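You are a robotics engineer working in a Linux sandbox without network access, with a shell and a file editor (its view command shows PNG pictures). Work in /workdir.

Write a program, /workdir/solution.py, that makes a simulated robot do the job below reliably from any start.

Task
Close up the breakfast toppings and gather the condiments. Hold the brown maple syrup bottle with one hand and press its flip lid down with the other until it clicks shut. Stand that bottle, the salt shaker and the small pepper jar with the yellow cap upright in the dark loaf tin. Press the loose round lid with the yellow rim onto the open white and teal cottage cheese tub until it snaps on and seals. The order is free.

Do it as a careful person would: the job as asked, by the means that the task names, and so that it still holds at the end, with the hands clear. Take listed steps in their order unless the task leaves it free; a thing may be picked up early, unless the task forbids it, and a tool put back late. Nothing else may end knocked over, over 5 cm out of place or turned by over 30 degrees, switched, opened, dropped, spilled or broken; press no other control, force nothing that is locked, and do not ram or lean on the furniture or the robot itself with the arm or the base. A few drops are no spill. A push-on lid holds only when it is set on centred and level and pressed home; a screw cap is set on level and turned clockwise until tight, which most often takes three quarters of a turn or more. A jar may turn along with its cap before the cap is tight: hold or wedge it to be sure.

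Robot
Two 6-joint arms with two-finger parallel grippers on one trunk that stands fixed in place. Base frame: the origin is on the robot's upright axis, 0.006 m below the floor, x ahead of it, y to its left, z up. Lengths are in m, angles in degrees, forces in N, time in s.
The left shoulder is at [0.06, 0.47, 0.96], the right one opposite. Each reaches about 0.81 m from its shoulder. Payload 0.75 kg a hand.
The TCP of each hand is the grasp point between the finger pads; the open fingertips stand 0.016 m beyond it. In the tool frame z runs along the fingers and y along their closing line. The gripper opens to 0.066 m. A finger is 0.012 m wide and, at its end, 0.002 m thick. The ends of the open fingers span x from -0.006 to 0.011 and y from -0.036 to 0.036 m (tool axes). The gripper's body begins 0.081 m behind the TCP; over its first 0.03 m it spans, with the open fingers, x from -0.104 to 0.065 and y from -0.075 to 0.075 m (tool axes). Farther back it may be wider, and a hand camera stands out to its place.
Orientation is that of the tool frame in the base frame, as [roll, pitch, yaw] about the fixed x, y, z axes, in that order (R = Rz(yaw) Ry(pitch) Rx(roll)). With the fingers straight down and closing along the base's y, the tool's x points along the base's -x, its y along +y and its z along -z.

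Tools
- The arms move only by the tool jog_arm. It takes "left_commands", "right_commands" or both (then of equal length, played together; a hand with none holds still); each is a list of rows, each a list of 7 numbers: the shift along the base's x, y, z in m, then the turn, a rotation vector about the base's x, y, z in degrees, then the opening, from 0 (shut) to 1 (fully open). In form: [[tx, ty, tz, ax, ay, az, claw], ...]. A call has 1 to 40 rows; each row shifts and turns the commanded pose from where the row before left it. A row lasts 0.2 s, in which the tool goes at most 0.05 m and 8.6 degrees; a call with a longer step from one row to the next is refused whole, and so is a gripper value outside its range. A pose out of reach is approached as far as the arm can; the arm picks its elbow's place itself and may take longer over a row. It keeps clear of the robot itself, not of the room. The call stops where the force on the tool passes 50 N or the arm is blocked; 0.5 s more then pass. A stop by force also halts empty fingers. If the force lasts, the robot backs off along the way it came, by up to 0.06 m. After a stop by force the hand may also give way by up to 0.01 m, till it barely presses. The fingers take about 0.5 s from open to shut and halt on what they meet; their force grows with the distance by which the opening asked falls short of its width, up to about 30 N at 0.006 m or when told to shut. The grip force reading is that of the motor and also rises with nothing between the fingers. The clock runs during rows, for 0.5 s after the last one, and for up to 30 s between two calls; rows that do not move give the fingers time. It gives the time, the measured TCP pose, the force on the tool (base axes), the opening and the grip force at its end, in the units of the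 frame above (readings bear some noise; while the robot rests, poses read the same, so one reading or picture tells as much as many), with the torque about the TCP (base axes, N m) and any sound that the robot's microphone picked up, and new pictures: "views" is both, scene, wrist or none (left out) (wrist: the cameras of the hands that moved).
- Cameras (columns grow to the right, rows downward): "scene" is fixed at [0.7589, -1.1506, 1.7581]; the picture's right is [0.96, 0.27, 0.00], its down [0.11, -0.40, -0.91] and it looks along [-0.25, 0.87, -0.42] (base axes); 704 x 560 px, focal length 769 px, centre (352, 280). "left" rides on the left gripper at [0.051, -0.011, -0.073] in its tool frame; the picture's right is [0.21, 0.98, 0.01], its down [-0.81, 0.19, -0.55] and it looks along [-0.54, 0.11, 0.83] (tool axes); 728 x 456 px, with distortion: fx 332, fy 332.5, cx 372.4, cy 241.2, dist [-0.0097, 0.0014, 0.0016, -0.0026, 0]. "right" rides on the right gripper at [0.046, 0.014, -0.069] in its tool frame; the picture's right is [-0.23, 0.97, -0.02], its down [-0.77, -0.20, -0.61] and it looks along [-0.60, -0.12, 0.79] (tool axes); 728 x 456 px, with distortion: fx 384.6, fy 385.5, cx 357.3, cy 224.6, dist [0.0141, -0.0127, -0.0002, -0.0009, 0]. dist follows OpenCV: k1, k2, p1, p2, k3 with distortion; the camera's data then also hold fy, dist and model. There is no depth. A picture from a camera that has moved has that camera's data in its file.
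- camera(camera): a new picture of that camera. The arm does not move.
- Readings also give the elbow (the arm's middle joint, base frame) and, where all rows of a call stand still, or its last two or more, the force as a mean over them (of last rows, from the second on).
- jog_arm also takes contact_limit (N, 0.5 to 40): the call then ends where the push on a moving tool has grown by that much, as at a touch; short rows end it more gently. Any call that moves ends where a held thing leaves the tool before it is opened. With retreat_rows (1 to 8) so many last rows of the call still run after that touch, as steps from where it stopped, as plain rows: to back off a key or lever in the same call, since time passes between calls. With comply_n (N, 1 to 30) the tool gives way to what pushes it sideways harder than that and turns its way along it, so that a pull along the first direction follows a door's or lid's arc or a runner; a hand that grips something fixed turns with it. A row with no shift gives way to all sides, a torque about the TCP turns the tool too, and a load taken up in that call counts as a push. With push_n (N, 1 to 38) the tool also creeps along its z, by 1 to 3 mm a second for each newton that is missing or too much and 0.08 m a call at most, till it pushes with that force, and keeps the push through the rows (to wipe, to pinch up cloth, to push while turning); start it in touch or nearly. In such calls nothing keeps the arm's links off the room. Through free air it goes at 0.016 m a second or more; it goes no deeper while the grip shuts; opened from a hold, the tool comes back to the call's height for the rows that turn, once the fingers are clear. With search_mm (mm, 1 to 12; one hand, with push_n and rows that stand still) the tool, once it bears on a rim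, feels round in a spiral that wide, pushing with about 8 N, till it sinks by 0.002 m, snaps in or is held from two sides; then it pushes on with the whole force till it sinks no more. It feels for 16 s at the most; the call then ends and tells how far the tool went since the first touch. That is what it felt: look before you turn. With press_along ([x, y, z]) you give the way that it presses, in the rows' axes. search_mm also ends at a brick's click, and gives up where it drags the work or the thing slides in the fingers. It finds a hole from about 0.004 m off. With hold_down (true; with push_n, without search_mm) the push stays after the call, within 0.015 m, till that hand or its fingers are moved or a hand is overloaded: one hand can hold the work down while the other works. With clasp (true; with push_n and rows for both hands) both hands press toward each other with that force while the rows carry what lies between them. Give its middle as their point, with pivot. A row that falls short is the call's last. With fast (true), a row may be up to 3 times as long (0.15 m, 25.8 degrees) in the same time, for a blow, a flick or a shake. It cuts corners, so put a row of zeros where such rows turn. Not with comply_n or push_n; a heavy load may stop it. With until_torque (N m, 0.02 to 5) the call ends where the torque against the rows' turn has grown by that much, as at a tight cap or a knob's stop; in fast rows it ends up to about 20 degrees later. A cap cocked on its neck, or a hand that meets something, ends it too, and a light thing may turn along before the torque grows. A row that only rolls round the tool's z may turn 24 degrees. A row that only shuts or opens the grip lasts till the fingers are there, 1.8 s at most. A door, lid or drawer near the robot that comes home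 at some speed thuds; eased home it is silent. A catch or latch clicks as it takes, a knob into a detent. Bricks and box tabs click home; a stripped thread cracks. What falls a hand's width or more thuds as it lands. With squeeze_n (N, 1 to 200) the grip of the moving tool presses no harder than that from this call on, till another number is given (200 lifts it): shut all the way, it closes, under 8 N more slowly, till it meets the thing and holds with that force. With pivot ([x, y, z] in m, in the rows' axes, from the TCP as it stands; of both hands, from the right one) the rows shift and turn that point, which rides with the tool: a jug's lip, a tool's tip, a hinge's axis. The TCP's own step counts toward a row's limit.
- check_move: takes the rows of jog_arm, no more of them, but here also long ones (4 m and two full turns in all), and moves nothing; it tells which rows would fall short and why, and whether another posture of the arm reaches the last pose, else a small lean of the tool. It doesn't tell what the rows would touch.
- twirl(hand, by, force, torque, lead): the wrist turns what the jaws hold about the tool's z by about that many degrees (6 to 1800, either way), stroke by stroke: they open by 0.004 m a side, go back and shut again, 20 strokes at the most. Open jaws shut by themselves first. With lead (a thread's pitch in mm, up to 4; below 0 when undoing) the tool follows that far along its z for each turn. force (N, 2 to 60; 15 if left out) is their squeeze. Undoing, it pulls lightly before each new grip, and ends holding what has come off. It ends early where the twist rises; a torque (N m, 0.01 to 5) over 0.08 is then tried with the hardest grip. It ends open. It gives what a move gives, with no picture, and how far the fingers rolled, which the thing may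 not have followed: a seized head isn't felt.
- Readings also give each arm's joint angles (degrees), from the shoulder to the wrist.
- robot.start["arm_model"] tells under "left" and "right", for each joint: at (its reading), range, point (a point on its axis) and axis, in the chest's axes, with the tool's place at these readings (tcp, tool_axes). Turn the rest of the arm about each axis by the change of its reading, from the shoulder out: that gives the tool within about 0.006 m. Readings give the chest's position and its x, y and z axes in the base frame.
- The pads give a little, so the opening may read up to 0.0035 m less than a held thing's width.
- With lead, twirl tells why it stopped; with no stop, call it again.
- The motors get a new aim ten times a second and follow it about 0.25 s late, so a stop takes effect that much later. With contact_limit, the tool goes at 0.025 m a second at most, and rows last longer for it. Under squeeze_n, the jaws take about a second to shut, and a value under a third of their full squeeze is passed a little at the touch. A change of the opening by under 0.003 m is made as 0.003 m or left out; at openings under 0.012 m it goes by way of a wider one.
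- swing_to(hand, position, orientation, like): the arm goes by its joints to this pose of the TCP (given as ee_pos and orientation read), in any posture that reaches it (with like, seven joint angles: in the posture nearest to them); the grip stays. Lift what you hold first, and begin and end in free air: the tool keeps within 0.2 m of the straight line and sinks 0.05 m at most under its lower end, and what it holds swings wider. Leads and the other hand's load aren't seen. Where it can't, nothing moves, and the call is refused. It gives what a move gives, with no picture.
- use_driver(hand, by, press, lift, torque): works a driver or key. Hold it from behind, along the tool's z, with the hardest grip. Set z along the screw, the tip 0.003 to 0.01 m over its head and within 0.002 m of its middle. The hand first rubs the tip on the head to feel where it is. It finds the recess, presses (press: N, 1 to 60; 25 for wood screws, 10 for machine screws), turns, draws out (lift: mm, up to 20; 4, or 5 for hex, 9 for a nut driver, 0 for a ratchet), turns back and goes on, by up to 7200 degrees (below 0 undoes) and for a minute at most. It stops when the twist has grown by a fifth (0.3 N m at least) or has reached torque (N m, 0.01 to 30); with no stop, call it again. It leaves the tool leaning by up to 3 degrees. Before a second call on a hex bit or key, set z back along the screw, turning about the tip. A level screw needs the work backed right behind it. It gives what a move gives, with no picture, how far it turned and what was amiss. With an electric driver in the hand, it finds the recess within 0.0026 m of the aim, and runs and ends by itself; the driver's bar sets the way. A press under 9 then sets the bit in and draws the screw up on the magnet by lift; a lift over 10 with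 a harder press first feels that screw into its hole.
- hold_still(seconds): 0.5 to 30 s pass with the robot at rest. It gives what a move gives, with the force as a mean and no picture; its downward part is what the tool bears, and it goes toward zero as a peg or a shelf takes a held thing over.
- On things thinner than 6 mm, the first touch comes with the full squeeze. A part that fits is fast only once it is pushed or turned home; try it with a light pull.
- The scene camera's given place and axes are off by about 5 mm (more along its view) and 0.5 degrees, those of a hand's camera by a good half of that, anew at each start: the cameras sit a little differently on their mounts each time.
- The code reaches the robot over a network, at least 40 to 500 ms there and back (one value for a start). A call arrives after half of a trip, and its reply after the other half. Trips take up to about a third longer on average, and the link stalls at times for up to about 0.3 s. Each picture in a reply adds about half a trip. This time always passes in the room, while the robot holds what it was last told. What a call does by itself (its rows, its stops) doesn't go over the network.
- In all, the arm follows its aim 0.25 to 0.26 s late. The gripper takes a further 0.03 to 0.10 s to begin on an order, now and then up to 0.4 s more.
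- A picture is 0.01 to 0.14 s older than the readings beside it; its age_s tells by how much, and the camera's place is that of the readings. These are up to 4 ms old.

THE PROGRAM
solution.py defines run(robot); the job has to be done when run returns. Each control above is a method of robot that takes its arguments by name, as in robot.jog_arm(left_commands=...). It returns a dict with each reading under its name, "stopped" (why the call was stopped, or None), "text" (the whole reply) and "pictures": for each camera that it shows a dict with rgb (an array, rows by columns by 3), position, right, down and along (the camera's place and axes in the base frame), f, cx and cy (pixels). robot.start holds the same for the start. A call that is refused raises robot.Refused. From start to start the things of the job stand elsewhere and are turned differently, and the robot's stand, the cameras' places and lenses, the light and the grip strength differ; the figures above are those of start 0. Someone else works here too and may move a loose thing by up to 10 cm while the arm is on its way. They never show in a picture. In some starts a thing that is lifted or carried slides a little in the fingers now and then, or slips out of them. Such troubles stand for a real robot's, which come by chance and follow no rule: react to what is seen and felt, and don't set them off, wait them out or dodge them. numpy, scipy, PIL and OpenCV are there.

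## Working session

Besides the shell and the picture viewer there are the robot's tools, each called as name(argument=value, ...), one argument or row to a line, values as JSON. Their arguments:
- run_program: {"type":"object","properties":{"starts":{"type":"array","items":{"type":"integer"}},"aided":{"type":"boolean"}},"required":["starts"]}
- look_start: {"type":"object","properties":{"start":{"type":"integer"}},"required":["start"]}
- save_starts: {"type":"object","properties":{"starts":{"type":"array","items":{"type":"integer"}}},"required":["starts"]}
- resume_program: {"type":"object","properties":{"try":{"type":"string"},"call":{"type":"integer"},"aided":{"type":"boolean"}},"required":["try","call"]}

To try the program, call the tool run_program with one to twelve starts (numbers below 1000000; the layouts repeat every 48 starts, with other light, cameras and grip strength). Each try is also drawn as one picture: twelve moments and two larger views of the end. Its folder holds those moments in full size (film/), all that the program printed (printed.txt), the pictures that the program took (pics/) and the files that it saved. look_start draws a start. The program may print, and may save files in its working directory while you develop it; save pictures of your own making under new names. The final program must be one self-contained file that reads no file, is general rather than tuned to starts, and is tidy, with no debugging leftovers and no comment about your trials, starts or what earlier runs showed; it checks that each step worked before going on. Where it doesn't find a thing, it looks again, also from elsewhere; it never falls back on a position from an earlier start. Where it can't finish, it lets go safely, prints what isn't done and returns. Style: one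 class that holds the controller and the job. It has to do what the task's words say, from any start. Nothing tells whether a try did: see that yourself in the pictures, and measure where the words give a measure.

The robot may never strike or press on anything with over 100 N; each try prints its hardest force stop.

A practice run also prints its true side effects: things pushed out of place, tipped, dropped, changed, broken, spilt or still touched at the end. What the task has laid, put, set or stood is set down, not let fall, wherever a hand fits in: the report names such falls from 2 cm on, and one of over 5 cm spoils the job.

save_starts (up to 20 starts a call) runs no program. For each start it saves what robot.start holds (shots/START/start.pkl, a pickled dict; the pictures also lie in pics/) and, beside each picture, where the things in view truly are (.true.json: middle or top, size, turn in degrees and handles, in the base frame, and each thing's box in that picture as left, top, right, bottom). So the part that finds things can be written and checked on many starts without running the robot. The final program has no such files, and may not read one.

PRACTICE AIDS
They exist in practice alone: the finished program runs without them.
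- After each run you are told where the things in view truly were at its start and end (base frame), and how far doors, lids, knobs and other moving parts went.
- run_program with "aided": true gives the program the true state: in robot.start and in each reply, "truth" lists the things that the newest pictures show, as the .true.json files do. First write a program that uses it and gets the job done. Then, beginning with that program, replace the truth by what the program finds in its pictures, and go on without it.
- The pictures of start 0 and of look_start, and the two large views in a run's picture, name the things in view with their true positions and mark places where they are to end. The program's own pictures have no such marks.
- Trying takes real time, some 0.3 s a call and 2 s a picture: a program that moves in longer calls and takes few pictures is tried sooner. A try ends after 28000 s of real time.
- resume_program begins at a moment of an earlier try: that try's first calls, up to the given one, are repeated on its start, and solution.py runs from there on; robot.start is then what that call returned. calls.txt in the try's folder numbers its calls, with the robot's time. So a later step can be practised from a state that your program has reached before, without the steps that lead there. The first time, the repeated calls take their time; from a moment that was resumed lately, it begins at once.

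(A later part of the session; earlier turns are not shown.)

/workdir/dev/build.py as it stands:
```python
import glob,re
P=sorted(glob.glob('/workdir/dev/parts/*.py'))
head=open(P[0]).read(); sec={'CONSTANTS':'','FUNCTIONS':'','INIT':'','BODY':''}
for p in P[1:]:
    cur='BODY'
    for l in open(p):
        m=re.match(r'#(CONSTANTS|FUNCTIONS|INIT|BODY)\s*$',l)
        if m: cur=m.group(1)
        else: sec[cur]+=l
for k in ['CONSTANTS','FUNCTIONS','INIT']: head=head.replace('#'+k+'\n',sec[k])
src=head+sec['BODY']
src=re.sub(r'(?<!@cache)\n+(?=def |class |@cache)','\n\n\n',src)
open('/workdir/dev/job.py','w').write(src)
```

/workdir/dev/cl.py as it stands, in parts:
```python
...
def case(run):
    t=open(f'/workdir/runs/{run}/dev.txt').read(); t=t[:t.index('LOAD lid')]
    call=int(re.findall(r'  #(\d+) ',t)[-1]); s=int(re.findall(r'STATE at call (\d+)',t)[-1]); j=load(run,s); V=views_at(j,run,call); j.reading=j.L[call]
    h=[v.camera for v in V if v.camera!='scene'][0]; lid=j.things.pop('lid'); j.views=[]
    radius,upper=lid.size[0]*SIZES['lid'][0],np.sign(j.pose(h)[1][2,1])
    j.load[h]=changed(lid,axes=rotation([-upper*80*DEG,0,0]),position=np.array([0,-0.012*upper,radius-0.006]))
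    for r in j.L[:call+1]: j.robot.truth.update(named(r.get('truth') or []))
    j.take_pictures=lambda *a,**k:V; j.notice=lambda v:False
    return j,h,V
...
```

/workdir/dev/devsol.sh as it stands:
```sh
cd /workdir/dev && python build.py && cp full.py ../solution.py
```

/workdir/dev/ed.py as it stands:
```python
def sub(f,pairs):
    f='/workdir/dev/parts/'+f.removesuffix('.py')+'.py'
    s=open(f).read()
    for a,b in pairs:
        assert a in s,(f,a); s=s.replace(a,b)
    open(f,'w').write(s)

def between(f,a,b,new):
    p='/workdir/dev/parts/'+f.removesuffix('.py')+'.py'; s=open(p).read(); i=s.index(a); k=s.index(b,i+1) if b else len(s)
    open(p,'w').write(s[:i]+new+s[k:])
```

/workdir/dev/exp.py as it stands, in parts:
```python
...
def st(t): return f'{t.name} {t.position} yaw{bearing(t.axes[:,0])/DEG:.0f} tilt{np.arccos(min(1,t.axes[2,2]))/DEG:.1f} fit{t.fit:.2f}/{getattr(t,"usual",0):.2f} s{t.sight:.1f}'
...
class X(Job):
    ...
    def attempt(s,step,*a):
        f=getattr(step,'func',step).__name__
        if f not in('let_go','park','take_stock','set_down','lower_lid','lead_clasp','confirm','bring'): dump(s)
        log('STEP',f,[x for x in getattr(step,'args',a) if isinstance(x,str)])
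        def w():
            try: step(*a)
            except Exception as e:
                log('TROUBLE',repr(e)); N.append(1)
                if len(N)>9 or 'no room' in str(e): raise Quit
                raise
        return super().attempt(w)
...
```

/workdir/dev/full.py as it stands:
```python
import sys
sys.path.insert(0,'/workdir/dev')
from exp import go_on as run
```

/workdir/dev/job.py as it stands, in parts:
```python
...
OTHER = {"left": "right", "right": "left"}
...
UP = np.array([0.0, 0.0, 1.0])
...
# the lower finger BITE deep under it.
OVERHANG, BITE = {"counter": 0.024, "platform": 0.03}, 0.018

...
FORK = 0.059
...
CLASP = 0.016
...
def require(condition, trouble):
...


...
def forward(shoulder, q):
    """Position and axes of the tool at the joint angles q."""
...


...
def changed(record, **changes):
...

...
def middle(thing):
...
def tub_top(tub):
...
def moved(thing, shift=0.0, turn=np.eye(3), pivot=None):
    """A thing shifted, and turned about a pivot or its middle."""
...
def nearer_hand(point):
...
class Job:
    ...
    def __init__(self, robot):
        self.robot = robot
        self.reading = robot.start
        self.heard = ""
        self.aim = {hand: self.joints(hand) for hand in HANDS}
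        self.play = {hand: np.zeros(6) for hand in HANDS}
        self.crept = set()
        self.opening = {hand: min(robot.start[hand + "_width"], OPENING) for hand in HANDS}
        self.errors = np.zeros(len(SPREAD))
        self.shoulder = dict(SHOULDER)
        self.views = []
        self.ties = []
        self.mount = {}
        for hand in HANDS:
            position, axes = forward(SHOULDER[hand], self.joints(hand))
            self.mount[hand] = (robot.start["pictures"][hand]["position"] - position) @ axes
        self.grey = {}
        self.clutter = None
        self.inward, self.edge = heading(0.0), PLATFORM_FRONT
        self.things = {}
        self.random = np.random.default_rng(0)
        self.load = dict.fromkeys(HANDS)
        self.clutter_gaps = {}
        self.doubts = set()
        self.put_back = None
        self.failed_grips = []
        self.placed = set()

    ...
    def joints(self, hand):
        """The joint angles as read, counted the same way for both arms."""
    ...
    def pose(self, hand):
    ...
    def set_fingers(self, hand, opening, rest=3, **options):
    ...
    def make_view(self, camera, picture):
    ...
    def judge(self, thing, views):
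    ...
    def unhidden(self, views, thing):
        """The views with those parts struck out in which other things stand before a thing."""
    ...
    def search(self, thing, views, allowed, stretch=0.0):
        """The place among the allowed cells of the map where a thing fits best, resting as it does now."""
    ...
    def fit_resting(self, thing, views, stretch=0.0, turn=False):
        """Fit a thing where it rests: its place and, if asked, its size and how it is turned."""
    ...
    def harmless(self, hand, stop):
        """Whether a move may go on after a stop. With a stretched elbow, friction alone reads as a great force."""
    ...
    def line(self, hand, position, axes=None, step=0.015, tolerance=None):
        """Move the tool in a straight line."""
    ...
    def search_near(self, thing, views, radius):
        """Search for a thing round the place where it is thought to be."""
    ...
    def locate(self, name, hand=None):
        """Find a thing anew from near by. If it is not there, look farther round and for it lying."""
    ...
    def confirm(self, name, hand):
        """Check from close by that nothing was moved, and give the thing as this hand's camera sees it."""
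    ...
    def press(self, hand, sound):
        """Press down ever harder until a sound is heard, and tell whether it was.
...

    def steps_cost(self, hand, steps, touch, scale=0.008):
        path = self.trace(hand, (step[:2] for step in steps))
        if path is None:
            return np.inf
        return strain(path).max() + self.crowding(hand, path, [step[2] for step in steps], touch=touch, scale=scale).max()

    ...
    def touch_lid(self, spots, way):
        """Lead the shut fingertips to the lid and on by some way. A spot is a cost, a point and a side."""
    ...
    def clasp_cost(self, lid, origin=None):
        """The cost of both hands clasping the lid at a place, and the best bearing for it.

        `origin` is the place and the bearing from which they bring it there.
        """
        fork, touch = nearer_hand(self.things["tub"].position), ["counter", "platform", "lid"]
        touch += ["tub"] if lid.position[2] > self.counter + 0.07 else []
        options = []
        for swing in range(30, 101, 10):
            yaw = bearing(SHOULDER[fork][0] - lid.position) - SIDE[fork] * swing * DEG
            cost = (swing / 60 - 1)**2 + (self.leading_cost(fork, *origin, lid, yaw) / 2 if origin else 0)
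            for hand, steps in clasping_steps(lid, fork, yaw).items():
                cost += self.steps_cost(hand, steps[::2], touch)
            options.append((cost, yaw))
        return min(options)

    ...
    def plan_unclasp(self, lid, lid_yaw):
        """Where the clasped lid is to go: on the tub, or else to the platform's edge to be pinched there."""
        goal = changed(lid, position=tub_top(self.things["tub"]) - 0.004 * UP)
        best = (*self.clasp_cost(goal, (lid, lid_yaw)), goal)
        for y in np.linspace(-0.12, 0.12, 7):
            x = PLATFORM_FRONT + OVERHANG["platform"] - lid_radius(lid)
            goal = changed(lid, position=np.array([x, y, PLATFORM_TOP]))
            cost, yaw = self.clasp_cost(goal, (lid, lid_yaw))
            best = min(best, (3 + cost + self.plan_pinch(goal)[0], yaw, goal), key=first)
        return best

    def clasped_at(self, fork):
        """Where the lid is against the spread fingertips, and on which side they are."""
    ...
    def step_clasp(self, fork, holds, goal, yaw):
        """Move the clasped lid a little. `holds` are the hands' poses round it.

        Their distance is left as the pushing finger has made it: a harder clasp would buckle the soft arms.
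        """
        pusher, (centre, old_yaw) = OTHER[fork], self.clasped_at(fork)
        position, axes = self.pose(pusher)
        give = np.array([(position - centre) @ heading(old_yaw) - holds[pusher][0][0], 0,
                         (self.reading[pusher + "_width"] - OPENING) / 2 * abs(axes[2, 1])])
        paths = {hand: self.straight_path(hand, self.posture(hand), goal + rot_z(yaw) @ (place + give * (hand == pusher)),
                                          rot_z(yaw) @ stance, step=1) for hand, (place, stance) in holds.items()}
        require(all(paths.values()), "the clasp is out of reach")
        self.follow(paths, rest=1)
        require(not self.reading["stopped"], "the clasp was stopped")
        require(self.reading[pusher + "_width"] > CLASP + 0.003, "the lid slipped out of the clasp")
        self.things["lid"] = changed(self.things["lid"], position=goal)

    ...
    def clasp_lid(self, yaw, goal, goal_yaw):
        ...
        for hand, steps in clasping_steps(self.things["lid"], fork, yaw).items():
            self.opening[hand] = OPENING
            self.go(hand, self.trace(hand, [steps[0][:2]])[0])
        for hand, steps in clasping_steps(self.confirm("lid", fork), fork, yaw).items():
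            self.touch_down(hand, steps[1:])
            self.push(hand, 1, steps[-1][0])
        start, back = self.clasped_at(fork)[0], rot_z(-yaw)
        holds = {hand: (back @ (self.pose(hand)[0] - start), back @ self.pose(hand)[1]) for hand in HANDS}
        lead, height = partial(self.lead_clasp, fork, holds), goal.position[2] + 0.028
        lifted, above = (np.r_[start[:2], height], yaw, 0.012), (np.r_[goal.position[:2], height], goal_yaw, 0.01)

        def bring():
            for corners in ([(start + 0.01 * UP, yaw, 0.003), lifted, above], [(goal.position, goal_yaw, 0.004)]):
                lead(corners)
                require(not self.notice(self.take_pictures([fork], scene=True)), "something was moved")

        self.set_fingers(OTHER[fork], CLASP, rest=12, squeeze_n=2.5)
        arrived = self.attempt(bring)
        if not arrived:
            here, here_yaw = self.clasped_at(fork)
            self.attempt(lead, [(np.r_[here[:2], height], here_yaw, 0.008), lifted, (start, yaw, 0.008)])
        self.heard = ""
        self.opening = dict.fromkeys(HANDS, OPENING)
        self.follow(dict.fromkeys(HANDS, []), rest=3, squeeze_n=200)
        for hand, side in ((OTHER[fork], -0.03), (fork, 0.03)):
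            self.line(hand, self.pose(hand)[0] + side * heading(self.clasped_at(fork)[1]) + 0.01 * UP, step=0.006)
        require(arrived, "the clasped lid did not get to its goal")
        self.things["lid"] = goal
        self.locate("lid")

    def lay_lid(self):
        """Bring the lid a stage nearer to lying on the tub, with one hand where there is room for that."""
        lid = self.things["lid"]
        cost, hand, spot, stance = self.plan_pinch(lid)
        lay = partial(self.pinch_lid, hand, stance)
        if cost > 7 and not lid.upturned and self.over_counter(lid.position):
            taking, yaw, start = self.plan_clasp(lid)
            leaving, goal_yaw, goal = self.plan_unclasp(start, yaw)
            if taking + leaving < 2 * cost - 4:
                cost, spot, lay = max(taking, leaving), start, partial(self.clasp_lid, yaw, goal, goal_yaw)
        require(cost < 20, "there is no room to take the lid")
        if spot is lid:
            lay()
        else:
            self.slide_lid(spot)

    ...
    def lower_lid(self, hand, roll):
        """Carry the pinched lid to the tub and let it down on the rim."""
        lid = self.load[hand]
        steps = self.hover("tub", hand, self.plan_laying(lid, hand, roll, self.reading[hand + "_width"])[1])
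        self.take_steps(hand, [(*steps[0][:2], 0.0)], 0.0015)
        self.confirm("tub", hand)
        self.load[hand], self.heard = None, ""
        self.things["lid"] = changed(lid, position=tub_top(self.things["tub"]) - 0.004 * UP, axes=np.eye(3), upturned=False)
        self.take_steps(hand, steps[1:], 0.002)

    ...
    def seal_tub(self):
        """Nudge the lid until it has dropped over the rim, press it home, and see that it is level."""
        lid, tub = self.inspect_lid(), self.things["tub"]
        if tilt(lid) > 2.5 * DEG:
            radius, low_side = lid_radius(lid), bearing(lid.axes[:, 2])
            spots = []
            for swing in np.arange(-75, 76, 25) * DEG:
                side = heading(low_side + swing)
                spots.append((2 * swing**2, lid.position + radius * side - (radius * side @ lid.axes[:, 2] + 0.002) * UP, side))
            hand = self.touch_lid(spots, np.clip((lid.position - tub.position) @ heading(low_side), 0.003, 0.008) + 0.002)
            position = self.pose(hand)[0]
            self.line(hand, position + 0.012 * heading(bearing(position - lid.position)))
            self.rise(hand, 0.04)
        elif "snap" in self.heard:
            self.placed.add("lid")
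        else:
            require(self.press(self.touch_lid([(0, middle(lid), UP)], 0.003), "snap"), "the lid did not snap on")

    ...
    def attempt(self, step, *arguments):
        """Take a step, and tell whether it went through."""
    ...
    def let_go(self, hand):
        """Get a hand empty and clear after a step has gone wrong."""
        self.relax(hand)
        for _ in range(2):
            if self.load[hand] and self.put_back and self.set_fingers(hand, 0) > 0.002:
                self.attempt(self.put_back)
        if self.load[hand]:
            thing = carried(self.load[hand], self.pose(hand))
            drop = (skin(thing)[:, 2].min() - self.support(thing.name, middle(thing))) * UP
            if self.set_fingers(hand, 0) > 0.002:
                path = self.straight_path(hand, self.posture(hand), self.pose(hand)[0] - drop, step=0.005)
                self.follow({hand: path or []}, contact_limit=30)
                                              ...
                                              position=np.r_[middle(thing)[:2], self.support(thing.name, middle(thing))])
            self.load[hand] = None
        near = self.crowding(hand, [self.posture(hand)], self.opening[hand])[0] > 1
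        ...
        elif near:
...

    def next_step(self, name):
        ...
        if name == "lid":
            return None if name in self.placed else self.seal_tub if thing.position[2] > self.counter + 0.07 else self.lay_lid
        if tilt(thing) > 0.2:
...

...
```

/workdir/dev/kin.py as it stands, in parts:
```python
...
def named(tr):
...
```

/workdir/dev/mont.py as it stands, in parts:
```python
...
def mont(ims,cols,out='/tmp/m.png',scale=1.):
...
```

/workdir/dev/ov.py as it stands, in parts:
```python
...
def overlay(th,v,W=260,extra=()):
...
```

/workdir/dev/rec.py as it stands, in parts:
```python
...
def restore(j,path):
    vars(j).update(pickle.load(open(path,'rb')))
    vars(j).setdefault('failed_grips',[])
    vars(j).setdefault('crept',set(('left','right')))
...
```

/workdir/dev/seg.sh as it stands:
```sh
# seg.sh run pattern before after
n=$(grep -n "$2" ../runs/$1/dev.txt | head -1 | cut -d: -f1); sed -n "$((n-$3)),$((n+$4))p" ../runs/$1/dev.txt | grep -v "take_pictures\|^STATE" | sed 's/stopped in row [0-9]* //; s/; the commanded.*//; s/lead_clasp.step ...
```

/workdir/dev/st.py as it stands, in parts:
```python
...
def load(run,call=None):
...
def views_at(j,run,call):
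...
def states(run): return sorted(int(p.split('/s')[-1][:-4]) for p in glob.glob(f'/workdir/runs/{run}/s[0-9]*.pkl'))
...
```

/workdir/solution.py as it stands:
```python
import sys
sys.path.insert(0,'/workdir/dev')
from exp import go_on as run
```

View /tmp/m.png

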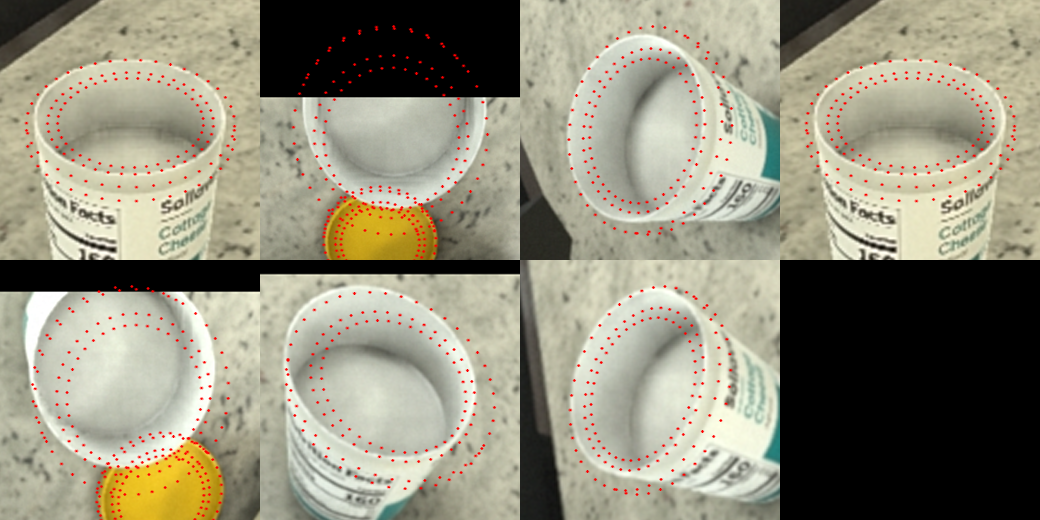

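```bash
cd /workdir/dev && export OMP_NUM_THREADS=1 OPENBLAS_NUM_THREADS=1; cat > /tmp/p.py <<'E'
from st import *
run='067_start1069'
j=load(run,max(s for s in states(run) if s<190))
for k in range(170,204):
    r=j.L[k]; T=named(r.get('truth') or [])
    print(k,r['time_s'],list(r['pictures']),[(n,T[n]['centre'],T[n].get('tilt')) for n in ('dairy tub','tublid') if n in T],r['text'].partition('heard:')[2][:10])
ims=[]
for k in (179,180,188,194):
    for v in views_at(j,run,k):
        ims.append(overlay(j.things['tub'],v,450) if v.camera=='scene' else v.rgb[:450,100:640])
mont(ims,4)
E
PYTHONPATH=.:$PYTHONPATH python /tmp/p.py; ls ../runs/067_start1069 ../runs/067_start1069/film
```

```text
170 396.4 [] [('dairy tub', [0.42, -0.169, 0.843], 0), ('tublid', [0.357, -0.15, 0.922], 2)] 
171 397.4 [] [('dairy tub', [0.42, -0.169, 0.843], 0), ('tublid', [0.363, -0.152, 0.922], 2)] 
172 398.5 [] [('dairy tub', [0.377, -0.133, 0.843], 0), ('tublid', [0.372, -0.155, 0.922], 0)] 
173 399.5 [] [('dairy tub', [0.377, -0.133, 0.843], 0), ('tublid', [0.377, -0.156, 0.922], 1)] 
174 400.5 [] [('dairy tub', [0.377, -0.133, 0.843], 0), ('tublid', [0.385, -0.16, 0.922], 1)] 
175 401.5 [] [('dairy tub', [0.377, -0.133, 0.843], 0), ('tublid', [0.391, -0.159, 0.921], 3)] 
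176 402.5 [] [('dairy tub', [0.377, -0.133, 0.843], 0), ('tublid', [0.399, -0.163, 0.922], 0)] 
177 403.5 [] [('dairy tub', [0.377, -0.133, 0.843], 0), ('tublid', [0.405, -0.164, 0.921], 1)] 
178 404.5 [] [('dairy tub', [0.377, -0.133, 0.843], 0), ('tublid', [0.412, -0.167, 0.921], 1)] 
179 405.5 [] [('dairy tub', [0.377, -0.133, 0.843], 0), ('tublid', [0.419, -0.169, 0.922], 2)] 
180 406.3 ['scene', 'right'] [('dairy tub', [0.377, -0.133, 0.843], 0), ('tublid', [0.419, -0.169, 0.921], 2)] 
181 407.5 [] [('dairy tub', [0.377, -0.133, 0.843], 0), ('tublid', [0.419, -0.17, 0.919], 2)] 
182 409.1 [] [('dairy tub', [0.377, -0.133, 0.843], 0), ('tublid', [0.421, -0.169, 0.913], 3)] 
183 410.1 [] [('dairy tub', [0.377, -0.133, 0.843], 0), ('tublid', [0.421, -0.169, 0.911], 4)] 
184 411.6 [] [('dairy tub', [0.377, -0.133, 0.843], 0), ('tublid', [0.421, -0.169, 0.903], 7)] 
185 412.6 [] [('dairy tub', [0.377, -0.133, 0.843], 0), ('tublid', [0.421, -0.169, 0.9], 3)] 
186 413.6 [] [('dairy tub', [0.377, -0.133, 0.843], 0), ('tublid', [0.421, -0.17, 0.898], 0)] 
187 415.1 [] [('dairy tub', [0.377, -0.133, 0.843], 0), ('tublid', [0.422, -0.17, 0.897], 2)] 
188 415.9 ['scene', 'right'] [('dairy tub', [0.377, -0.133, 0.843], 0), ('tublid', [0.422, -0.17, 0.897], 2)] 
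189 417.6 [] [] 
190 419.4 [] [] 
191 421.2 [] [] 
192 427.0 [] [] 
193 430.3 [] [] 
194 431.1 ['scene', 'right'] [] 
195 436.0 [] [] 
196 437.0 ['right'] [] 
197 441.5 [] [] 
198 442.3 ['scene', 'right'] [] 
199 446.1 [] [] 
200 446.9 ['right'] [] 
201 450.3 [] [] 
202 451.1 ['right'] [] 
../runs/067_start1069:
calls.txt
dev.txt
film
film.png
log.pkl
pics
printed.txt
s112.pkl
s136.pkl
s202.pkl
s21.pkl
s42.pkl
s65.pkl
s87.pkl
solution.py

../runs/067_start1069/film:
00_0s.png
01_23s.png
02_86s.png
03_102s.png
04_128s.png
05_152s.png
06_198s.png
07_228s.png
08_308s.png
09_352s.png
10_431s.png
11_451s.pngTraceback (most recent call last):
  File "/tmp/p.py", line 5, in <module>
    r=j.L[k]; T=named(r.get('truth') or [])
      ~~~^^^
IndexError: list index out of range
```

View /tmp/m.png

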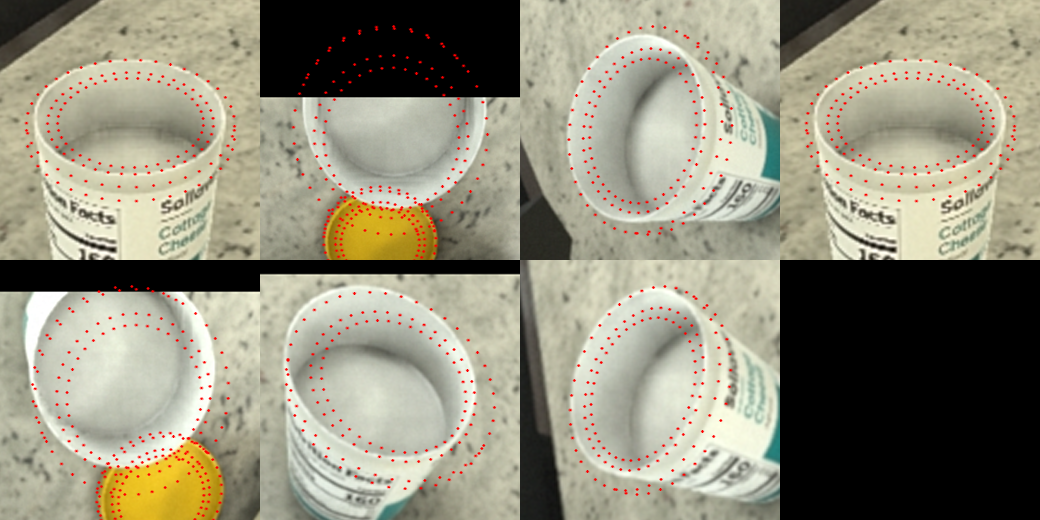

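```bash
cd /workdir/dev && export OMP_NUM_THREADS=1 OPENBLAS_NUM_THREADS=1; cat > /tmp/p.py <<'E'
from st import *
run='067_start1069'
j=load(run,max(s for s in states(run) if s<190))
j.views=[v for v in views_at(j,run,0)]
ims=[]; tub=j.things['tub']
for k,z in ((180,.917),(188,.889)):
    j.things['lid']=changed(j.things['lid'],position=np.r_[tub.position[:2],z])
    V=views_at(j,run,k)
    for v,u in zip(V,j.unhidden(V,tub)):
        m=cv2.resize(u.free.astype(np.float32),v.rgb.shape[1::-1],interpolation=0)>np.linalg.norm(middle(tub)-v.position)
        w=changed(v,rgb=np.where(m[...,None],v.rgb,v.rgb//2+np.uint8([0,0,90])))
        ims.append(overlay(tub,w,450,[moved(tub,np.array([-.043,.036,0]))]) if v.camera=='scene' else w.rgb[:450])
    here=j.fit_resting(tub,V); print(st(here)); found=j.search_near(tub,j.unhidden(V,tub),.12); print(st(found)); print(st(j.fit_resting(moved(tub,np.array([-.043,.036,0])),V)))
mont(ims,2)
E
PYTHONPATH=.:$PYTHONPATH python /tmp/p.py; grep -n "def make_view" -A32 parts/20_calib.py
```

```text
tub [ 0.394  -0.164   0.7911] yaw0 tilt0.0 fit0.00/0.63 s0.0
tub [ 0.4166 -0.2222  0.7911] yaw0 tilt0.0 fit0.09/0.63 s0.5
tub [ 0.3737 -0.1318  0.7911] yaw0 tilt0.0 fit0.00/0.63 s0.0
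tub [ 0.4179 -0.173   0.7911] yaw0 tilt0.0 fit0.00/0.63 s0.0
tub [ 0.4073 -0.2202  0.7911] yaw0 tilt0.0 fit0.02/0.63 s0.3
tub [ 0.3789 -0.1322  0.7911] yaw0 tilt0.0 fit0.00/0.63 s0.0
33:    def make_view(self, camera, picture):
34-        axes = np.array([picture["right"], picture["down"], picture["along"]]).T
35-        view = SimpleNamespace(
36-            camera=camera, rgb=np.ascontiguousarray(picture["rgb"], np.uint8),
37-            told=(np.array(picture["position"], float), Rotation.from_matrix(axes).as_matrix()),
38-            lens=np.array([[picture["f"], 0, picture["cx"] - 0.5],
39-                           [0, picture.get("fy", picture["f"]), picture["cy"] - 0.5], [0, 0, 1]]),
40-            distortion=np.array(picture.get("dist", np.zeros(5)), float),
41-            joints={hand: self.joints(hand) for hand in HANDS},
42-            widths={hand: self.reading[hand + "_width"] for hand in HANDS})
43-        view.position, view.axes = self.camera_pose(view, self.errors)
44-        view.free = self.free_range(view)
45-        return view
46-
47-    def free_range(self, view):
48-        """How far a picture sees before an arm is in the way, for every fourth row and column."""
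49-        rows, columns = np.mgrid[0:view.rgb.shape[0]:4, 0:view.rgb.shape[1]:4]
50-        sights = rays(view, np.stack([columns, rows], -1)).astype(np.float32)
51-        free = np.full(len(sights), 9, np.float32)
52-        for hand, q in view.joints.items():
53-            for ball in self.arm_balls(hand, q + self.joint_errors(hand, q), view.widths[hand]):
54-                distance = np.linalg.norm(ball[:3] - view.position)
55-                if distance > 1.2 * ball[3]:
56-                    width = np.arcsin(1.15 * ball[3] / distance) + 1.2 * DEG
57-                    behind = sights @ (ball[:3] - view.position) > distance * np.cos(width)
58-                    free[behind & (free > distance)] = distance
59-        return cv2.morphologyEx(free.reshape(rows.shape), cv2.MORPH_OPEN, np.ones((5, 5)))
60-
61-    def find_speckles(self, view):
62-        """Feature points of a picture, found after it is redrawn as the counter from above."""
63-        if view.camera == "scene":
64-            step, low, high = 0.002, (0.19, -0.9), (1.0, 0.9)
65-        else:
```

View /tmp/m.png

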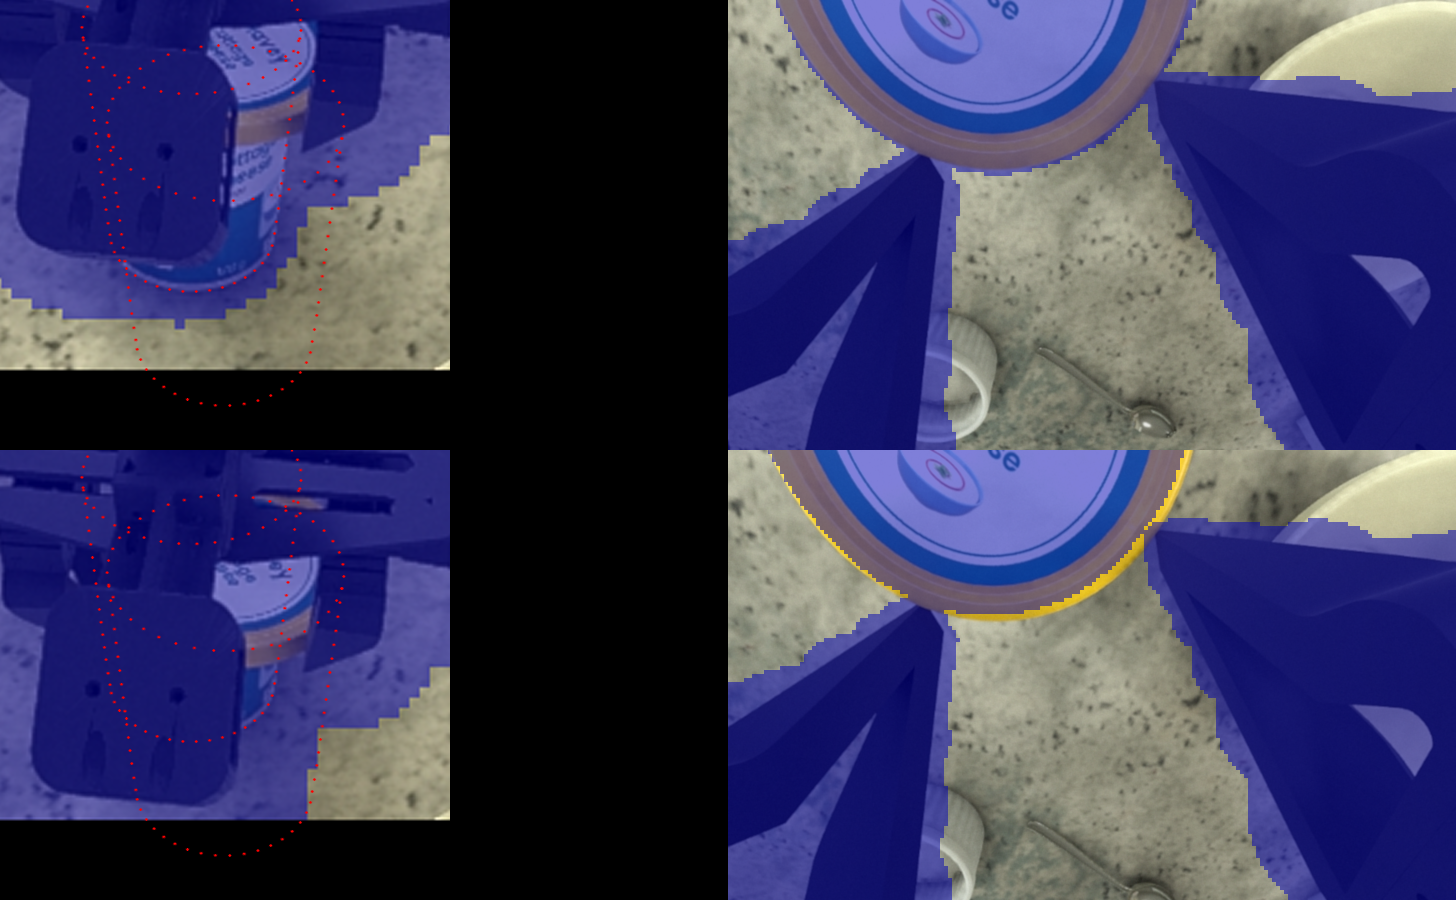

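```bash
cd /workdir/dev && export OMP_NUM_THREADS=1 OPENBLAS_NUM_THREADS=1; cat > /tmp/p.py <<'E'
from st import *
for run in ('067_start1069','067_start1082','067_start1083','063_start1022','063_start1030'):
    t=open(f'/workdir/runs/{run}/dev.txt').read()
    c=int(re.search(r'#(\d+) \S+ attempt/lay_lid/clasp_lid',t).group(1))
    j=load(run,max(s for s in states(run) if s<c-40)); tub=j.things['tub']; fork=nearer_hand(tub.position)
    j.reading=j.L[0]; P=j.L[0]['pictures']; M={}
    for h in HANDS:
        p,a=forward(SHOULDER[h],j.joints(h)); M[h]=((P[h]['position']-p)@a,{k:np.array(P[h][k])@a for k in('right','down','along')})
    print(run)
    for k in list(range(c-26,c-8,2))+[c-2]:
        j.reading=j.L[k]; j.things['lid']=changed(j.things['lid'],position=j.clasped_at(fork)[0]); V=[j.make_view('scene',{**P['scene'],'rgb':np.zeros((560,704,3))})]
        for h in (fork,OTHER[fork]):
            p,a=forward(SHOULDER[h],j.joints(h)); V.append(j.make_view(h,{**P[h],'rgb':np.zeros((456,728,3)),'position':p+a@M[h][0],**{n:a@v for n,v in M[h][1].items()}}))
        print('  ',((j.things['lid'].position-tub_top(tub))*1e3).round(),[round(j.judge(tub,[v]).sight,2) for v in j.unhidden(V,tub)])
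E
PYTHONPATH=.:$PYTHONPATH python /tmp/p.py
```

```text
067_start1069
   [-113.   35.   26.] [0.86, 0.28, 0.61]
   [-98.  28.  24.] [0.86, 0.17, 0.56]
   [-84.  26.  25.] [0.86, 0.05, 0.39]
   [-71.  22.  24.] [0.82, 0.07, 0.0]
   [-57.  18.  25.] [0.78, 0.18, 0.0]
   [-43.  13.  25.] [0.76, 0.22, 0.0]
   [-28.  10.  25.] [0.61, 0.0, 0.0]
   [-14.   5.  24.] [0.39, 0.0, 0.31]
   [ 0.  0. 24.] [0.22, 0.0, 0.42]
   [ 2. -1. -3.] [0.0, 0.0, 0.25]
067_start1082
   [-110.   -0.  -10.] [0.57, 0.32, 0.82]
   [-112.   -0.   13.] [0.6, 0.35, 0.66]
   [-105.   -1.   22.] [0.6, 0.38, 0.51]
   [-87.  -0.  23.] [0.6, 0.37, 0.46]
   [-70.  -1.  23.] [0.6, 0.23, 0.44]
   [-52.  -1.  24.] [0.6, 0.2, 0.43]
   [-35.   1.  23.] [0.59, 0.0, 0.4]
   [-18.   1.  24.] [0.55, 0.0, 0.42]
   [ 1. -0. 23.] [0.45, 0.0, 0.63]
   [-0. -1. -5.] [0.22, 0.0, 0.36]
067_start1083
   [-130.  -78.   22.] [1.0, 0.0, 0.9]
   [-114.  -67.   23.] [1.0, 0.0, 0.69]
   [-98. -57.  23.] [1.0, 0.0, 0.6]
   [-82. -48.  23.] [1.0, 0.0, 0.44]
   [-64. -40.  24.] [1.0, 0.0, 0.44]
   [-49. -29.  23.] [1.0, 0.0, 0.41]
   [-32. -20.  25.] [1.0, 0.0, 0.4]
   [-18.  -9.  23.] [0.88, 0.0, 0.4]
   [-0. -1. 23.] [0.79, 0.0, 0.6]
   [ 2. -3. -4.] [0.47, 0.0, 0.44]
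063_start1022
   [-138.   12.   26.] [1.0, 0.29, 0.84]
   [-119.   11.   26.] [0.87, 0.4, 0.73]
   [-100.    7.   25.] [0.77, 0.38, 0.56]
   [-83.   7.  25.] [0.7, 0.28, 0.47]
   [-68.   6.  24.] [0.77, 0.18, 0.43]
   [-51.   4.  23.] [0.69, 0.2, 0.0]
   [-34.   4.  23.] [0.68, 0.22, 0.0]
   [-16.  -0.  25.] [0.77, 0.0, 0.47]
   [ 1.  0. 25.] [0.82, 0.0, 0.65]
   [-2.  2.  3.] [0.56, 0.0, 0.43]
063_start1030
   [-98. -81.  24.] [1.0, 0.0, 0.66]
   [-85. -72.  24.] [1.0, 0.0, 0.53]
   [-75. -63.  24.] [1.0, 0.0, 0.44]
   [-63. -54.  23.] [1.0, 0.0, 0.28]
   [-51. -43.  24.] [1.0, 0.0, 0.29]
   [-41. -34.  23.] [1.0, 0.0, 0.35]
   [-30. -24.  24.] [0.99, 0.0, 0.38]
   [-16. -14.  24.] [0.91, 0.0, 0.48]
   [-4. -3. 25.] [0.89, 0.0, 0.55]
   [-1.  0. -1.] [0.53, 0.0, 0.34]
```

```bash
cd /workdir/dev && cat > /tmp/p.py <<'E'
import glob,re
for p in sorted(glob.glob('/workdir/runs/0[56]*/dev.txt')):
    t=open(p).read()
    for seg in t.split('STEP lay_lid')[1:]:
        m=re.search(r'PINCHPLAN (\S+) (\S+) \[(.*?)\] \[(.*?)\]',seg); s=seg.split('\nSTEP')[0]
        if m and 'pinch_lid' in s and (float(m.group(1))>4.5 or 'TROUBLE' in s):
            print(p.split('/')[-2],int(p.split('start')[1].split('/')[0])%48,m.group(1),m.group(2),m.group(4).split(),re.findall(r'TROUBLE RuntimeError(.{0,70})',s),'thud'*('thud' in s))
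E
python /tmp/p.py
```

```text
053_start37 37 13.8 right ['-12.3', '25.', '-90.'] ["('a move fell short: out of reach')"] 
053_start37 37 11.1 right ['-12.3', '25.', '-90.'] ["('a move fell short: out of reach')"] 
053_start37 37 11.0 right ['-12.3', '25.', '-90.'] ["('a move fell short: out of reach')"] 
053_start37 37 11.2 right ['-12.3', '25.', '-90.'] [] 
060_start16 16 4.9 right ['3.3', '25.', '-90.'] [] 
061_start18 18 4.7 right ['1.2', '31.', '-90.'] [] 
062_start36 36 0.3 right ['-44.6', '45.', '90.'] ["('the fingers missed the lid')"] 
063_start1006 46 4.3 right ['-1.45', '31.', '-90.'] ["('a move fell short: out of reach')"] 
063_start1006 46 4.2 right ['-1.45', '31.', '-90.'] ["('a move fell short: out of reach')"] 
063_start1006 46 4.2 right ['-1.45', '31.', '-90.'] ["('a move fell short: out of reach')"] 
063_start1006 46 4.2 right ['-1.45', '31.', '-90.'] ["('a move fell short: out of reach')"] 
063_start1021 13 0.2 right ['180.', '45.', '-90.'] ["('a move fell short: stopped in row 1 (right hand): the arm was blocke"] 
065_start1009 1 0.2 right ['-1.', '45.', '-90.'] ["('the fingers missed the lid')"] 
067_start1072 16 4.8 right ['3.35', '25.', '-90.'] [] 
```

```bash
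cd /workdir/dev && cp -r parts parts_bak6 && sed -i 's/failed_grips/failures/g' parts/*.py && sed -i "s/vars(j).setdefault('failed_grips',\[\])/vars(j).setdefault('failures',[])/" rec.py && cat > /tmp/e.py <<'E'
from ed import *
between('80_lid','''        lead, height = partial(self.lead_clasp''','''    def lay_lid''','''        lead, height = partial(self.lead_clasp, fork, holds), goal.position[2] + 0.028
        lifted, near, above = ((np.r_[(start + part * (goal.position - start))[:2], height],
                                yaw + part * (goal_yaw - yaw), 0.01) for part in (0, 0.7, 1))

        def bring():
            lead([(start + 0.01 * UP, yaw, 0.003), lifted])
            for corner in (near, above, (goal.position, goal_yaw, 0.004)):
                lead([corner])
                self.confirm("tub", OTHER[fork])

        self.set_fingers(fork, FORK, rest=1, squeeze_n=7)
        self.set_fingers(OTHER[fork], CLASP, rest=12, squeeze_n=2.5)
        arrived = self.attempt(bring)
        if not arrived:
            here, here_yaw = self.clasped_at(fork)
            self.attempt(lead, [(np.r_[here[:2], height], here_yaw, 0.008), lifted, (start, yaw, 0.008)])
        for hand in (OTHER[fork], fork):
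            self.attempt(self.ease_off, hand)
            self.set_fingers(hand, self.opening[hand], rest=1, squeeze_n=200)
        require(arrived, "the clasped lid did not get to its goal")
        if not self.on_tub(goal):
            self.locate("lid")

    def ease_off(self, hand):
        """Open the fingers a little and draw them back."""
        self.set_fingers(hand, self.reading[hand + "_width"] + 0.008)
        position, axes = self.pose(hand)
        self.line(hand, position - 0.04 * axes[:, 2], step=0.006)

''')
sub('80_lid',[('"platform": 0.03}','"platform": 0.027}'),
('''self.load[hand], self.heard = None, ""''','''self.load[hand] = None'''),
('''["tub"] if lid.position[2] > self.counter + 0.07 else []''','''["tub"] if self.on_tub(lid) else []'''),
('''    def steps_cost(''','''    def on_tub(self, lid):
        return lid.position[2] > self.counter + 0.07

    def steps_cost('''),
('''            require(self.press(self.touch_lid([(0, middle(lid), UP)], 0.003), "snap"), "the lid did not snap on")''',
'''            require(self.failures.count("snap") < 3, "the lid does not snap on")
            if not self.press(self.touch_lid([(0, middle(lid), UP)], 0.003), "snap"):
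                self.failures.append("snap")''')])
sub('90_job',[('thing.position[2] > self.counter + 0.07 else','self.on_tub(thing) else')])
E
PYTHONPATH=.:$PYTHONPATH python /tmp/e.py && sh devsol.sh; grep -n "def clasp_lid" -A42 job.py; for r in 1053 1069 1102 1083 1093; do grep -B1 "STEP lay_lid" ../runs/067_start$r/dev.txt | grep STATE | tr '\n' ' '; echo $r; done
```

```text
1834:    def clasp_lid(self, yaw, goal, goal_yaw):
1835-        """Clasp the lid lightly between the fingertips of both hands and set it down level at its goal."""
1836-        fork = nearer_hand(self.things["tub"].position)
1837-        for hand, steps in clasping_steps(self.things["lid"], fork, yaw).items():
1838-            self.opening[hand] = OPENING
1839-            self.go(hand, self.trace(hand, [steps[0][:2]])[0])
1840-        for hand, steps in clasping_steps(self.confirm("lid", fork), fork, yaw).items():
1841-            self.touch_down(hand, steps[1:])
1842-            self.push(hand, 1, steps[-1][0])
1843-        start, back = self.clasped_at(fork)[0], rot_z(-yaw)
1844-        holds = {hand: (back @ (self.pose(hand)[0] - start), back @ self.pose(hand)[1]) for hand in HANDS}
1845-        lead, height = partial(self.lead_clasp, fork, holds), goal.position[2] + 0.028
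1846-        lifted, near, above = ((np.r_[(start + part * (goal.position - start))[:2], height],
1847-                                yaw + part * (goal_yaw - yaw), 0.01) for part in (0, 0.7, 1))
1848-
1849-        def bring():
1850-            lead([(start + 0.01 * UP, yaw, 0.003), lifted])
1851-            for corner in (near, above, (goal.position, goal_yaw, 0.004)):
1852-                lead([corner])
1853-                self.confirm("tub", OTHER[fork])
1854-
1855-        self.set_fingers(fork, FORK, rest=1, squeeze_n=7)
1856-        self.set_fingers(OTHER[fork], CLASP, rest=12, squeeze_n=2.5)
1857-        arrived = self.attempt(bring)
1858-        if not arrived:
1859-            here, here_yaw = self.clasped_at(fork)
1860-            self.attempt(lead, [(np.r_[here[:2], height], here_yaw, 0.008), lifted, (start, yaw, 0.008)])
1861-        for hand in (OTHER[fork], fork):
1862-            self.attempt(self.ease_off, hand)
1863-            self.set_fingers(hand, self.opening[hand], rest=1, squeeze_n=200)
1864-        require(arrived, "the clasped lid did not get to its goal")
1865-        if not self.on_tub(goal):
1866-            self.locate("lid")
1867-
1868-    def ease_off(self, hand):
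1869-        """Open the fingers a little and draw them back."""
1870-        self.set_fingers(hand, self.reading[hand + "_width"] + 0.008)
1871-        position, axes = self.pose(hand)
1872-        self.line(hand, position - 0.04 * axes[:, 2], step=0.006)
1873-
1874-    def lay_lid(self):
1875-        """Bring the lid a stage nearer to lying on the tub, with one hand where there is room for that."""
1876-        lid = self.things["lid"]
STATE at call 112 cpu 86 STATE at call 126 cpu 90 1053
STATE at call 136 cpu 90 STATE at call 202 cpu 97 1069
STATE at call 127 cpu 97 STATE at call 142 cpu 101 1102
STATE at call 114 cpu 79 STATE at call 129 cpu 82 1083
STATE at call 99 cpu 84 STATE at call 156 cpu 88 1093
```

```bash
cd /workdir/dev && cat > /tmp/e.py <<'E'
from ed import *
sub('80_lid',[('''                self.confirm("tub", OTHER[fork])
''','''                if self.on_tub(goal):
                    self.confirm("tub", OTHER[fork])
'''),('(goal_yaw - yaw), 0.01) for','(goal_yaw - yaw), 0.009) for')])
E
PYTHONPATH=.:$PYTHONPATH python /tmp/e.py && sed -i "s/'confirm','bring')/'confirm','bring','ease_off')/; s/failed_grips/failures/" exp.py && sh devsol.sh; echo /workdir/runs/067_start1069/s136.pkl > resume.txt
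```

```text
(no output)
```

resume_program(
  try="067_start1069",
  call=136,
  aided=true,
)

```text
start 1069: the program ran to its end; ended at 460 s after 70 calls; force stops 0; side effects: none; picture: runs/068_start1069/film.png
truly, at the start (base frame, m): maple flavor bottle middle [0.294, 0.184, 0.869], turned 65.0 degrees; maple flavor bottle flip lid middle [0.263, 0.198, 0.956], turned to 142.1 degrees (shut 0.0, open 150.0); loaf tin top [0.487, 0.174, 0.796], turned -37.0 degrees; spice jar middle [0.393, 0.363, 0.838], turned 119.0 degrees; salt shaker middle [0.243, -0.048, 0.834], turned -157.0 degrees; dairy tub middle [0.42, -0.169, 0.843], turned 94.0 degrees; lid middle [0.393, 0.363, 0.879], turned 119.0 degrees; lid middle [0.305, -0.136, 0.796], turned -59.0 degrees; loaf tin middle [0.487, 0.174, 0.824], turned -37.0 degrees; cereal bowl middle [0.583, -0.201, 0.821], turned -68.0 degrees
truly, at the end (base frame, m): maple flavor bottle middle [0.457, 0.197, 0.873], turned -37.0 degrees; maple flavor bottle flip lid middle [0.457, 0.196, 0.954], turned to -0.0 degrees (shut 0.0, open 150.0); spice jar middle [0.495, 0.14, 0.842], turned 176.0 degrees; salt shaker middle [0.537, 0.137, 0.837], turned -174.0 degrees; dairy tub middle [0.377, -0.133, 0.843], turned 93.0 degrees; lid middle [0.422, -0.304, 0.796], turned 73.0 degrees; cereal bowl middle [0.583, -0.201, 0.821], turned -68.0 degrees; teaspoon middle [0.523, -0.413, 0.799], turned -24.0 degrees
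truly, parts that move: maple flavor bottle flip lid turns from 0 (shut) to 150 (open) degrees: 142.1 at the start, -0 to 142.1 on the way, -0 at the end
Trouble: something was moved
Trouble: the clasp was stopped
Trouble: the clasped lid did not get to its goal
gave up (dev)
```

```bash
cd /workdir/dev && sh seg.sh 068_start1069 "TROUBLE" 22 60 200
```

```text
CLASPED z 0.918 true [ 1. -1. -1.] tilt 3 w 0.041 3.0
  #174 399.8 step_clasp l2 [0.356, -0.1061, 0.9455] F[-11.9, 28.5, -1.0] w0.0412 4.2 r2 [0.3581, -0.1936, 0.9321] F[-13.6, -16.9, -1.8] w0.0601 3.9  
      TRUE tublid [0.354, -0.15, 0.922] by [ 7. -2.  1.] tilt 1 yaw -47.0 
CLASPED z 0.918 true [ 2. -1. -0.] tilt 1 w 0.0412 4.2
  #175 400.8 step_clasp l2 [0.3606, -0.1086, 0.9474] F[-12.9, 28.7, -2.0] w0.0411 2.9 r2 [0.3662, -0.1961, 0.9296] F[-14.9, -15.5, -3.9] w0.0601 2.7  
      TRUE tublid [0.36, -0.153, 0.921] by [ 6. -3. -1.] tilt 3 yaw -45.0 
CLASPED z 0.918 true [ 1. -2. -1.] tilt 3 w 0.0411 2.9
  #176 401.8 step_clasp l2 [0.3648, -0.109, 0.9419] F[-11.1, 27.6, -1.4] w0.0411 3.2 r2 [0.374, -0.1957, 0.9319] F[-16.1, -16.5, -2.2] w0.0599 2.5  
      TRUE dairy tub [0.377, -0.133, 0.843] by [-43.  36.   0.] tilt 0 yaw 93.0 
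      TRUE tublid [0.366, -0.153, 0.921] by [6. 0. 0.] tilt 4 yaw -42.0 
CLASPED z 0.917 true [ 0.  0. -1.] tilt 4 w 0.0411 3.2
  #177 402.8 step_clasp l2 [0.3724, -0.112, 0.945] F[-13.2, 30.8, -3.0] w0.0412 3.1 r2 [0.3838, -0.1987, 0.9308] F[-14.3, -15.9, -3.0] w0.0599 3.1  
      TRUE tublid [0.374, -0.156, 0.921] by [ 8. -3.  0.] tilt 1 yaw -41.0 
CLASPED z 0.917 true [ 2. -1. -1.] tilt 1 w 0.0412 3.1
  #178 403.8 step_clasp l2 [0.3735, -0.1136, 0.9444] F[-12.4, 28.2, -1.1] w0.041 2.9 r2 [0.3889, -0.1996, 0.9303] F[-12.5, -14.5, 0.4] w0.0598 2.5  
      TRUE tublid [0.378, -0.157, 0.921] by [ 4. -1.  0.] tilt 1 yaw -38.0 
CLASPED z 0.917 true [-1.  0. -1.] tilt 1 w 0.041 2.9
  #179 404.8 step_clasp l2 [0.3798, -0.1172, 0.9437] F[-8.2, 19.3, 1.1] w0.041 2.7 r2 [0.3994, -0.2028, 0.9293] F[-16.1, -16.2, -2.7] w0.0595 2.0  
      TRUE tublid [0.386, -0.16, 0.921] by [ 8. -3.  0.] tilt 1 yaw -35.0 
CLASPED z 0.917 true [ 1. -1. -1.] tilt 1 w 0.041 2.7
NOTICED tub [ 0.3755 -0.1317  0.7911] yaw0 tilt0.0 fit0.53/0.63 s1.1
TROUBLE RuntimeError('something was moved')
STEP lead_clasp ['right']
  #181 407.1 step_clasp l2 [0.3803, -0.117, 0.9433] F[-8.7, 19.1, 1.2] w0.0411 2.9 r2 [0.3993, -0.2025, 0.9305] F[-16.8, -16.9, -2.1] w0.0594 1.7  
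CLASPED z 0.917 true [ 0.  0. -1.] tilt 2 w 0.0411 2.9
  #182 408.5 step_clasp l2 [0.3769, -0.1153, 0.9393] F[6.8, -9.8, 3.8] w0.04 0.9 r2 [0.3916, -0.202, 0.9294] F[-2.8, -2.1, -1.7] w0.0592 1.7 (right hand): the held thing left the tool
      TRUE tublid [0.381, -0.159, 0.919] by [-5.  1. -2.] tilt 4 yaw -38.0 
TROUBLE RuntimeError('the clasp was stopped')
STEP ease_off ['left']
  #183 409.9 attempt/ease_off/set_fingers l3 [0.3769, -0.1157, 0.9392] F[7.4, -12.9, 3.2] w0.0484 0.1  
      TRUE tublid [0.422, -0.304, 0.797] by [  41. -145. -122.] tilt 180 yaw 73.0 
  #184 411.9 attempt/ease_off/line l7 [0.3682, -0.0938, 0.9619] F[12.3, -21.3, -1.0] w0.0484 0.1  
  #185 412.7 lay_lid/clasp_lid/set_fingers l1 [0.3683, -0.0936, 0.9618] F[13.0, -21.4, -0.8] w0.0484 0.1  
STEP ease_off ['right']
  #186 414.1 attempt/ease_off/set_fingers r3 [0.392, -0.203, 0.9292] F[-7.7, -4.9, -3.5] w0.0657 0.1  
  #187 416.1 attempt/ease_off/line r7 [0.3947, -0.2128, 0.9625] F[-1.3, 1.3, -9.8] w0.0657 0.2  
  #188 416.9 lay_lid/clasp_lid/set_fingers r1 [0.3947, -0.2128, 0.9626] F[-1.0, 0.3, -11.3] w0.0657 0.0  
TROUBLE RuntimeError('the clasped lid did not get to its goal')
STEP let_go ['left']
  #189 417.7 attempt/let_go/relax l1 [0.3687, -0.0929, 0.9594] F[11.9, -19.3, 1.1] w0.0484 0.0  
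STEP let_go ['right']
  #190 418.5 attempt/let_go/relax r1 [0.3945, -0.2139, 0.9622] F[-2.7, -1.6, -5.5] w0.0657 0.0  
STEP locate ['tub']
  #191 424.0 look_at/park/go l24 [0.2754, 0.465, 1.2474] F[2.4, -2.1, -8.2] w0.0484 0.1  
  #192 427.3 locate/look_at/go r13 [0.3619, -0.0694, 1.0026] F[-9.3, -15.1, -2.5] w0.0657 0.0  
  #194 431.7 locate/look_at/go r14 [0.4497, -0.1439, 0.9714] F[6.2, 4.9, 6.4] w0.0657 0.0  
LOCATED tub [ 0.3755 -0.1331  0.7911] yaw0 tilt0.0 fit0.55/0.63 s2.2 shift [-0.1 -1.4  0. ]
STEP locate ['lid']
  #196 435.1 look_at/park/go l5 [0.2763, 0.4673, 1.2259] F[8.8, 3.0, 11.8] w0.0484 0.1  
  #197 439.6 locate/look_at/go r19 [0.3157, -0.1308, 1.0597] F[9.9, 15.2, 6.6] w0.0657 0.0  
  #199 444.7 locate/look_at/go r17 [0.4647, -0.2178, 1.0286] F[-21.8, -4.4, -5.6] w0.0657 0.1  
  #201 448.5 locate/look_at/go r10 [0.397, -0.2766, 1.0933] F[15.7, 2.4, 5.5] w0.0657 0.0  
  #203 454.5 locate/look_at/go r22 [0.2824, -0.1185, 1.1025] F[-6.4, -15.2, -12.0] w0.0657 0.0  
  #205 459.5 locate/look_at/go r17 [0.2796, -0.2227, 1.0987] F[6.2, 12.9, 7.5] w0.0657 0.0  
LOCATED lid [ 0.4199 -0.3038  0.7911] yaw0 tilt0.0 fit0.73/0.80 s2.5 shift [  34.3 -143.5 -126.1]
STEP lay_lid []
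PINCHPLAN 174.6 left [ 0.2345 -0.1254  0.7911] [-14.5  25.   90. ]
TROUBLE RuntimeError('there is no room to take the lid')
```

```bash
cd /workdir/dev && cat > /tmp/e.py <<'E'
from ed import *
sub('80_lid',[('''        require(not self.reading["stopped"], "the clasp was stopped")
''','''        require(not self.reading["stopped"] or self.harmless(fork, self.reading["stopped"]), "the clasp was stopped")
'''),
('''        best = (*self.clasp_cost(goal, (lid, lid_yaw)), goal)
''','''        best = (np.inf, None, None) if lid.upturned else (*self.clasp_cost(goal, (lid, lid_yaw)), goal)
'''),
('cost > 7 and not lid.upturned and self','cost > 7 and self')])
E
PYTHONPATH=.:$PYTHONPATH python /tmp/e.py && sh devsol.sh
```

```text
(no output)
```

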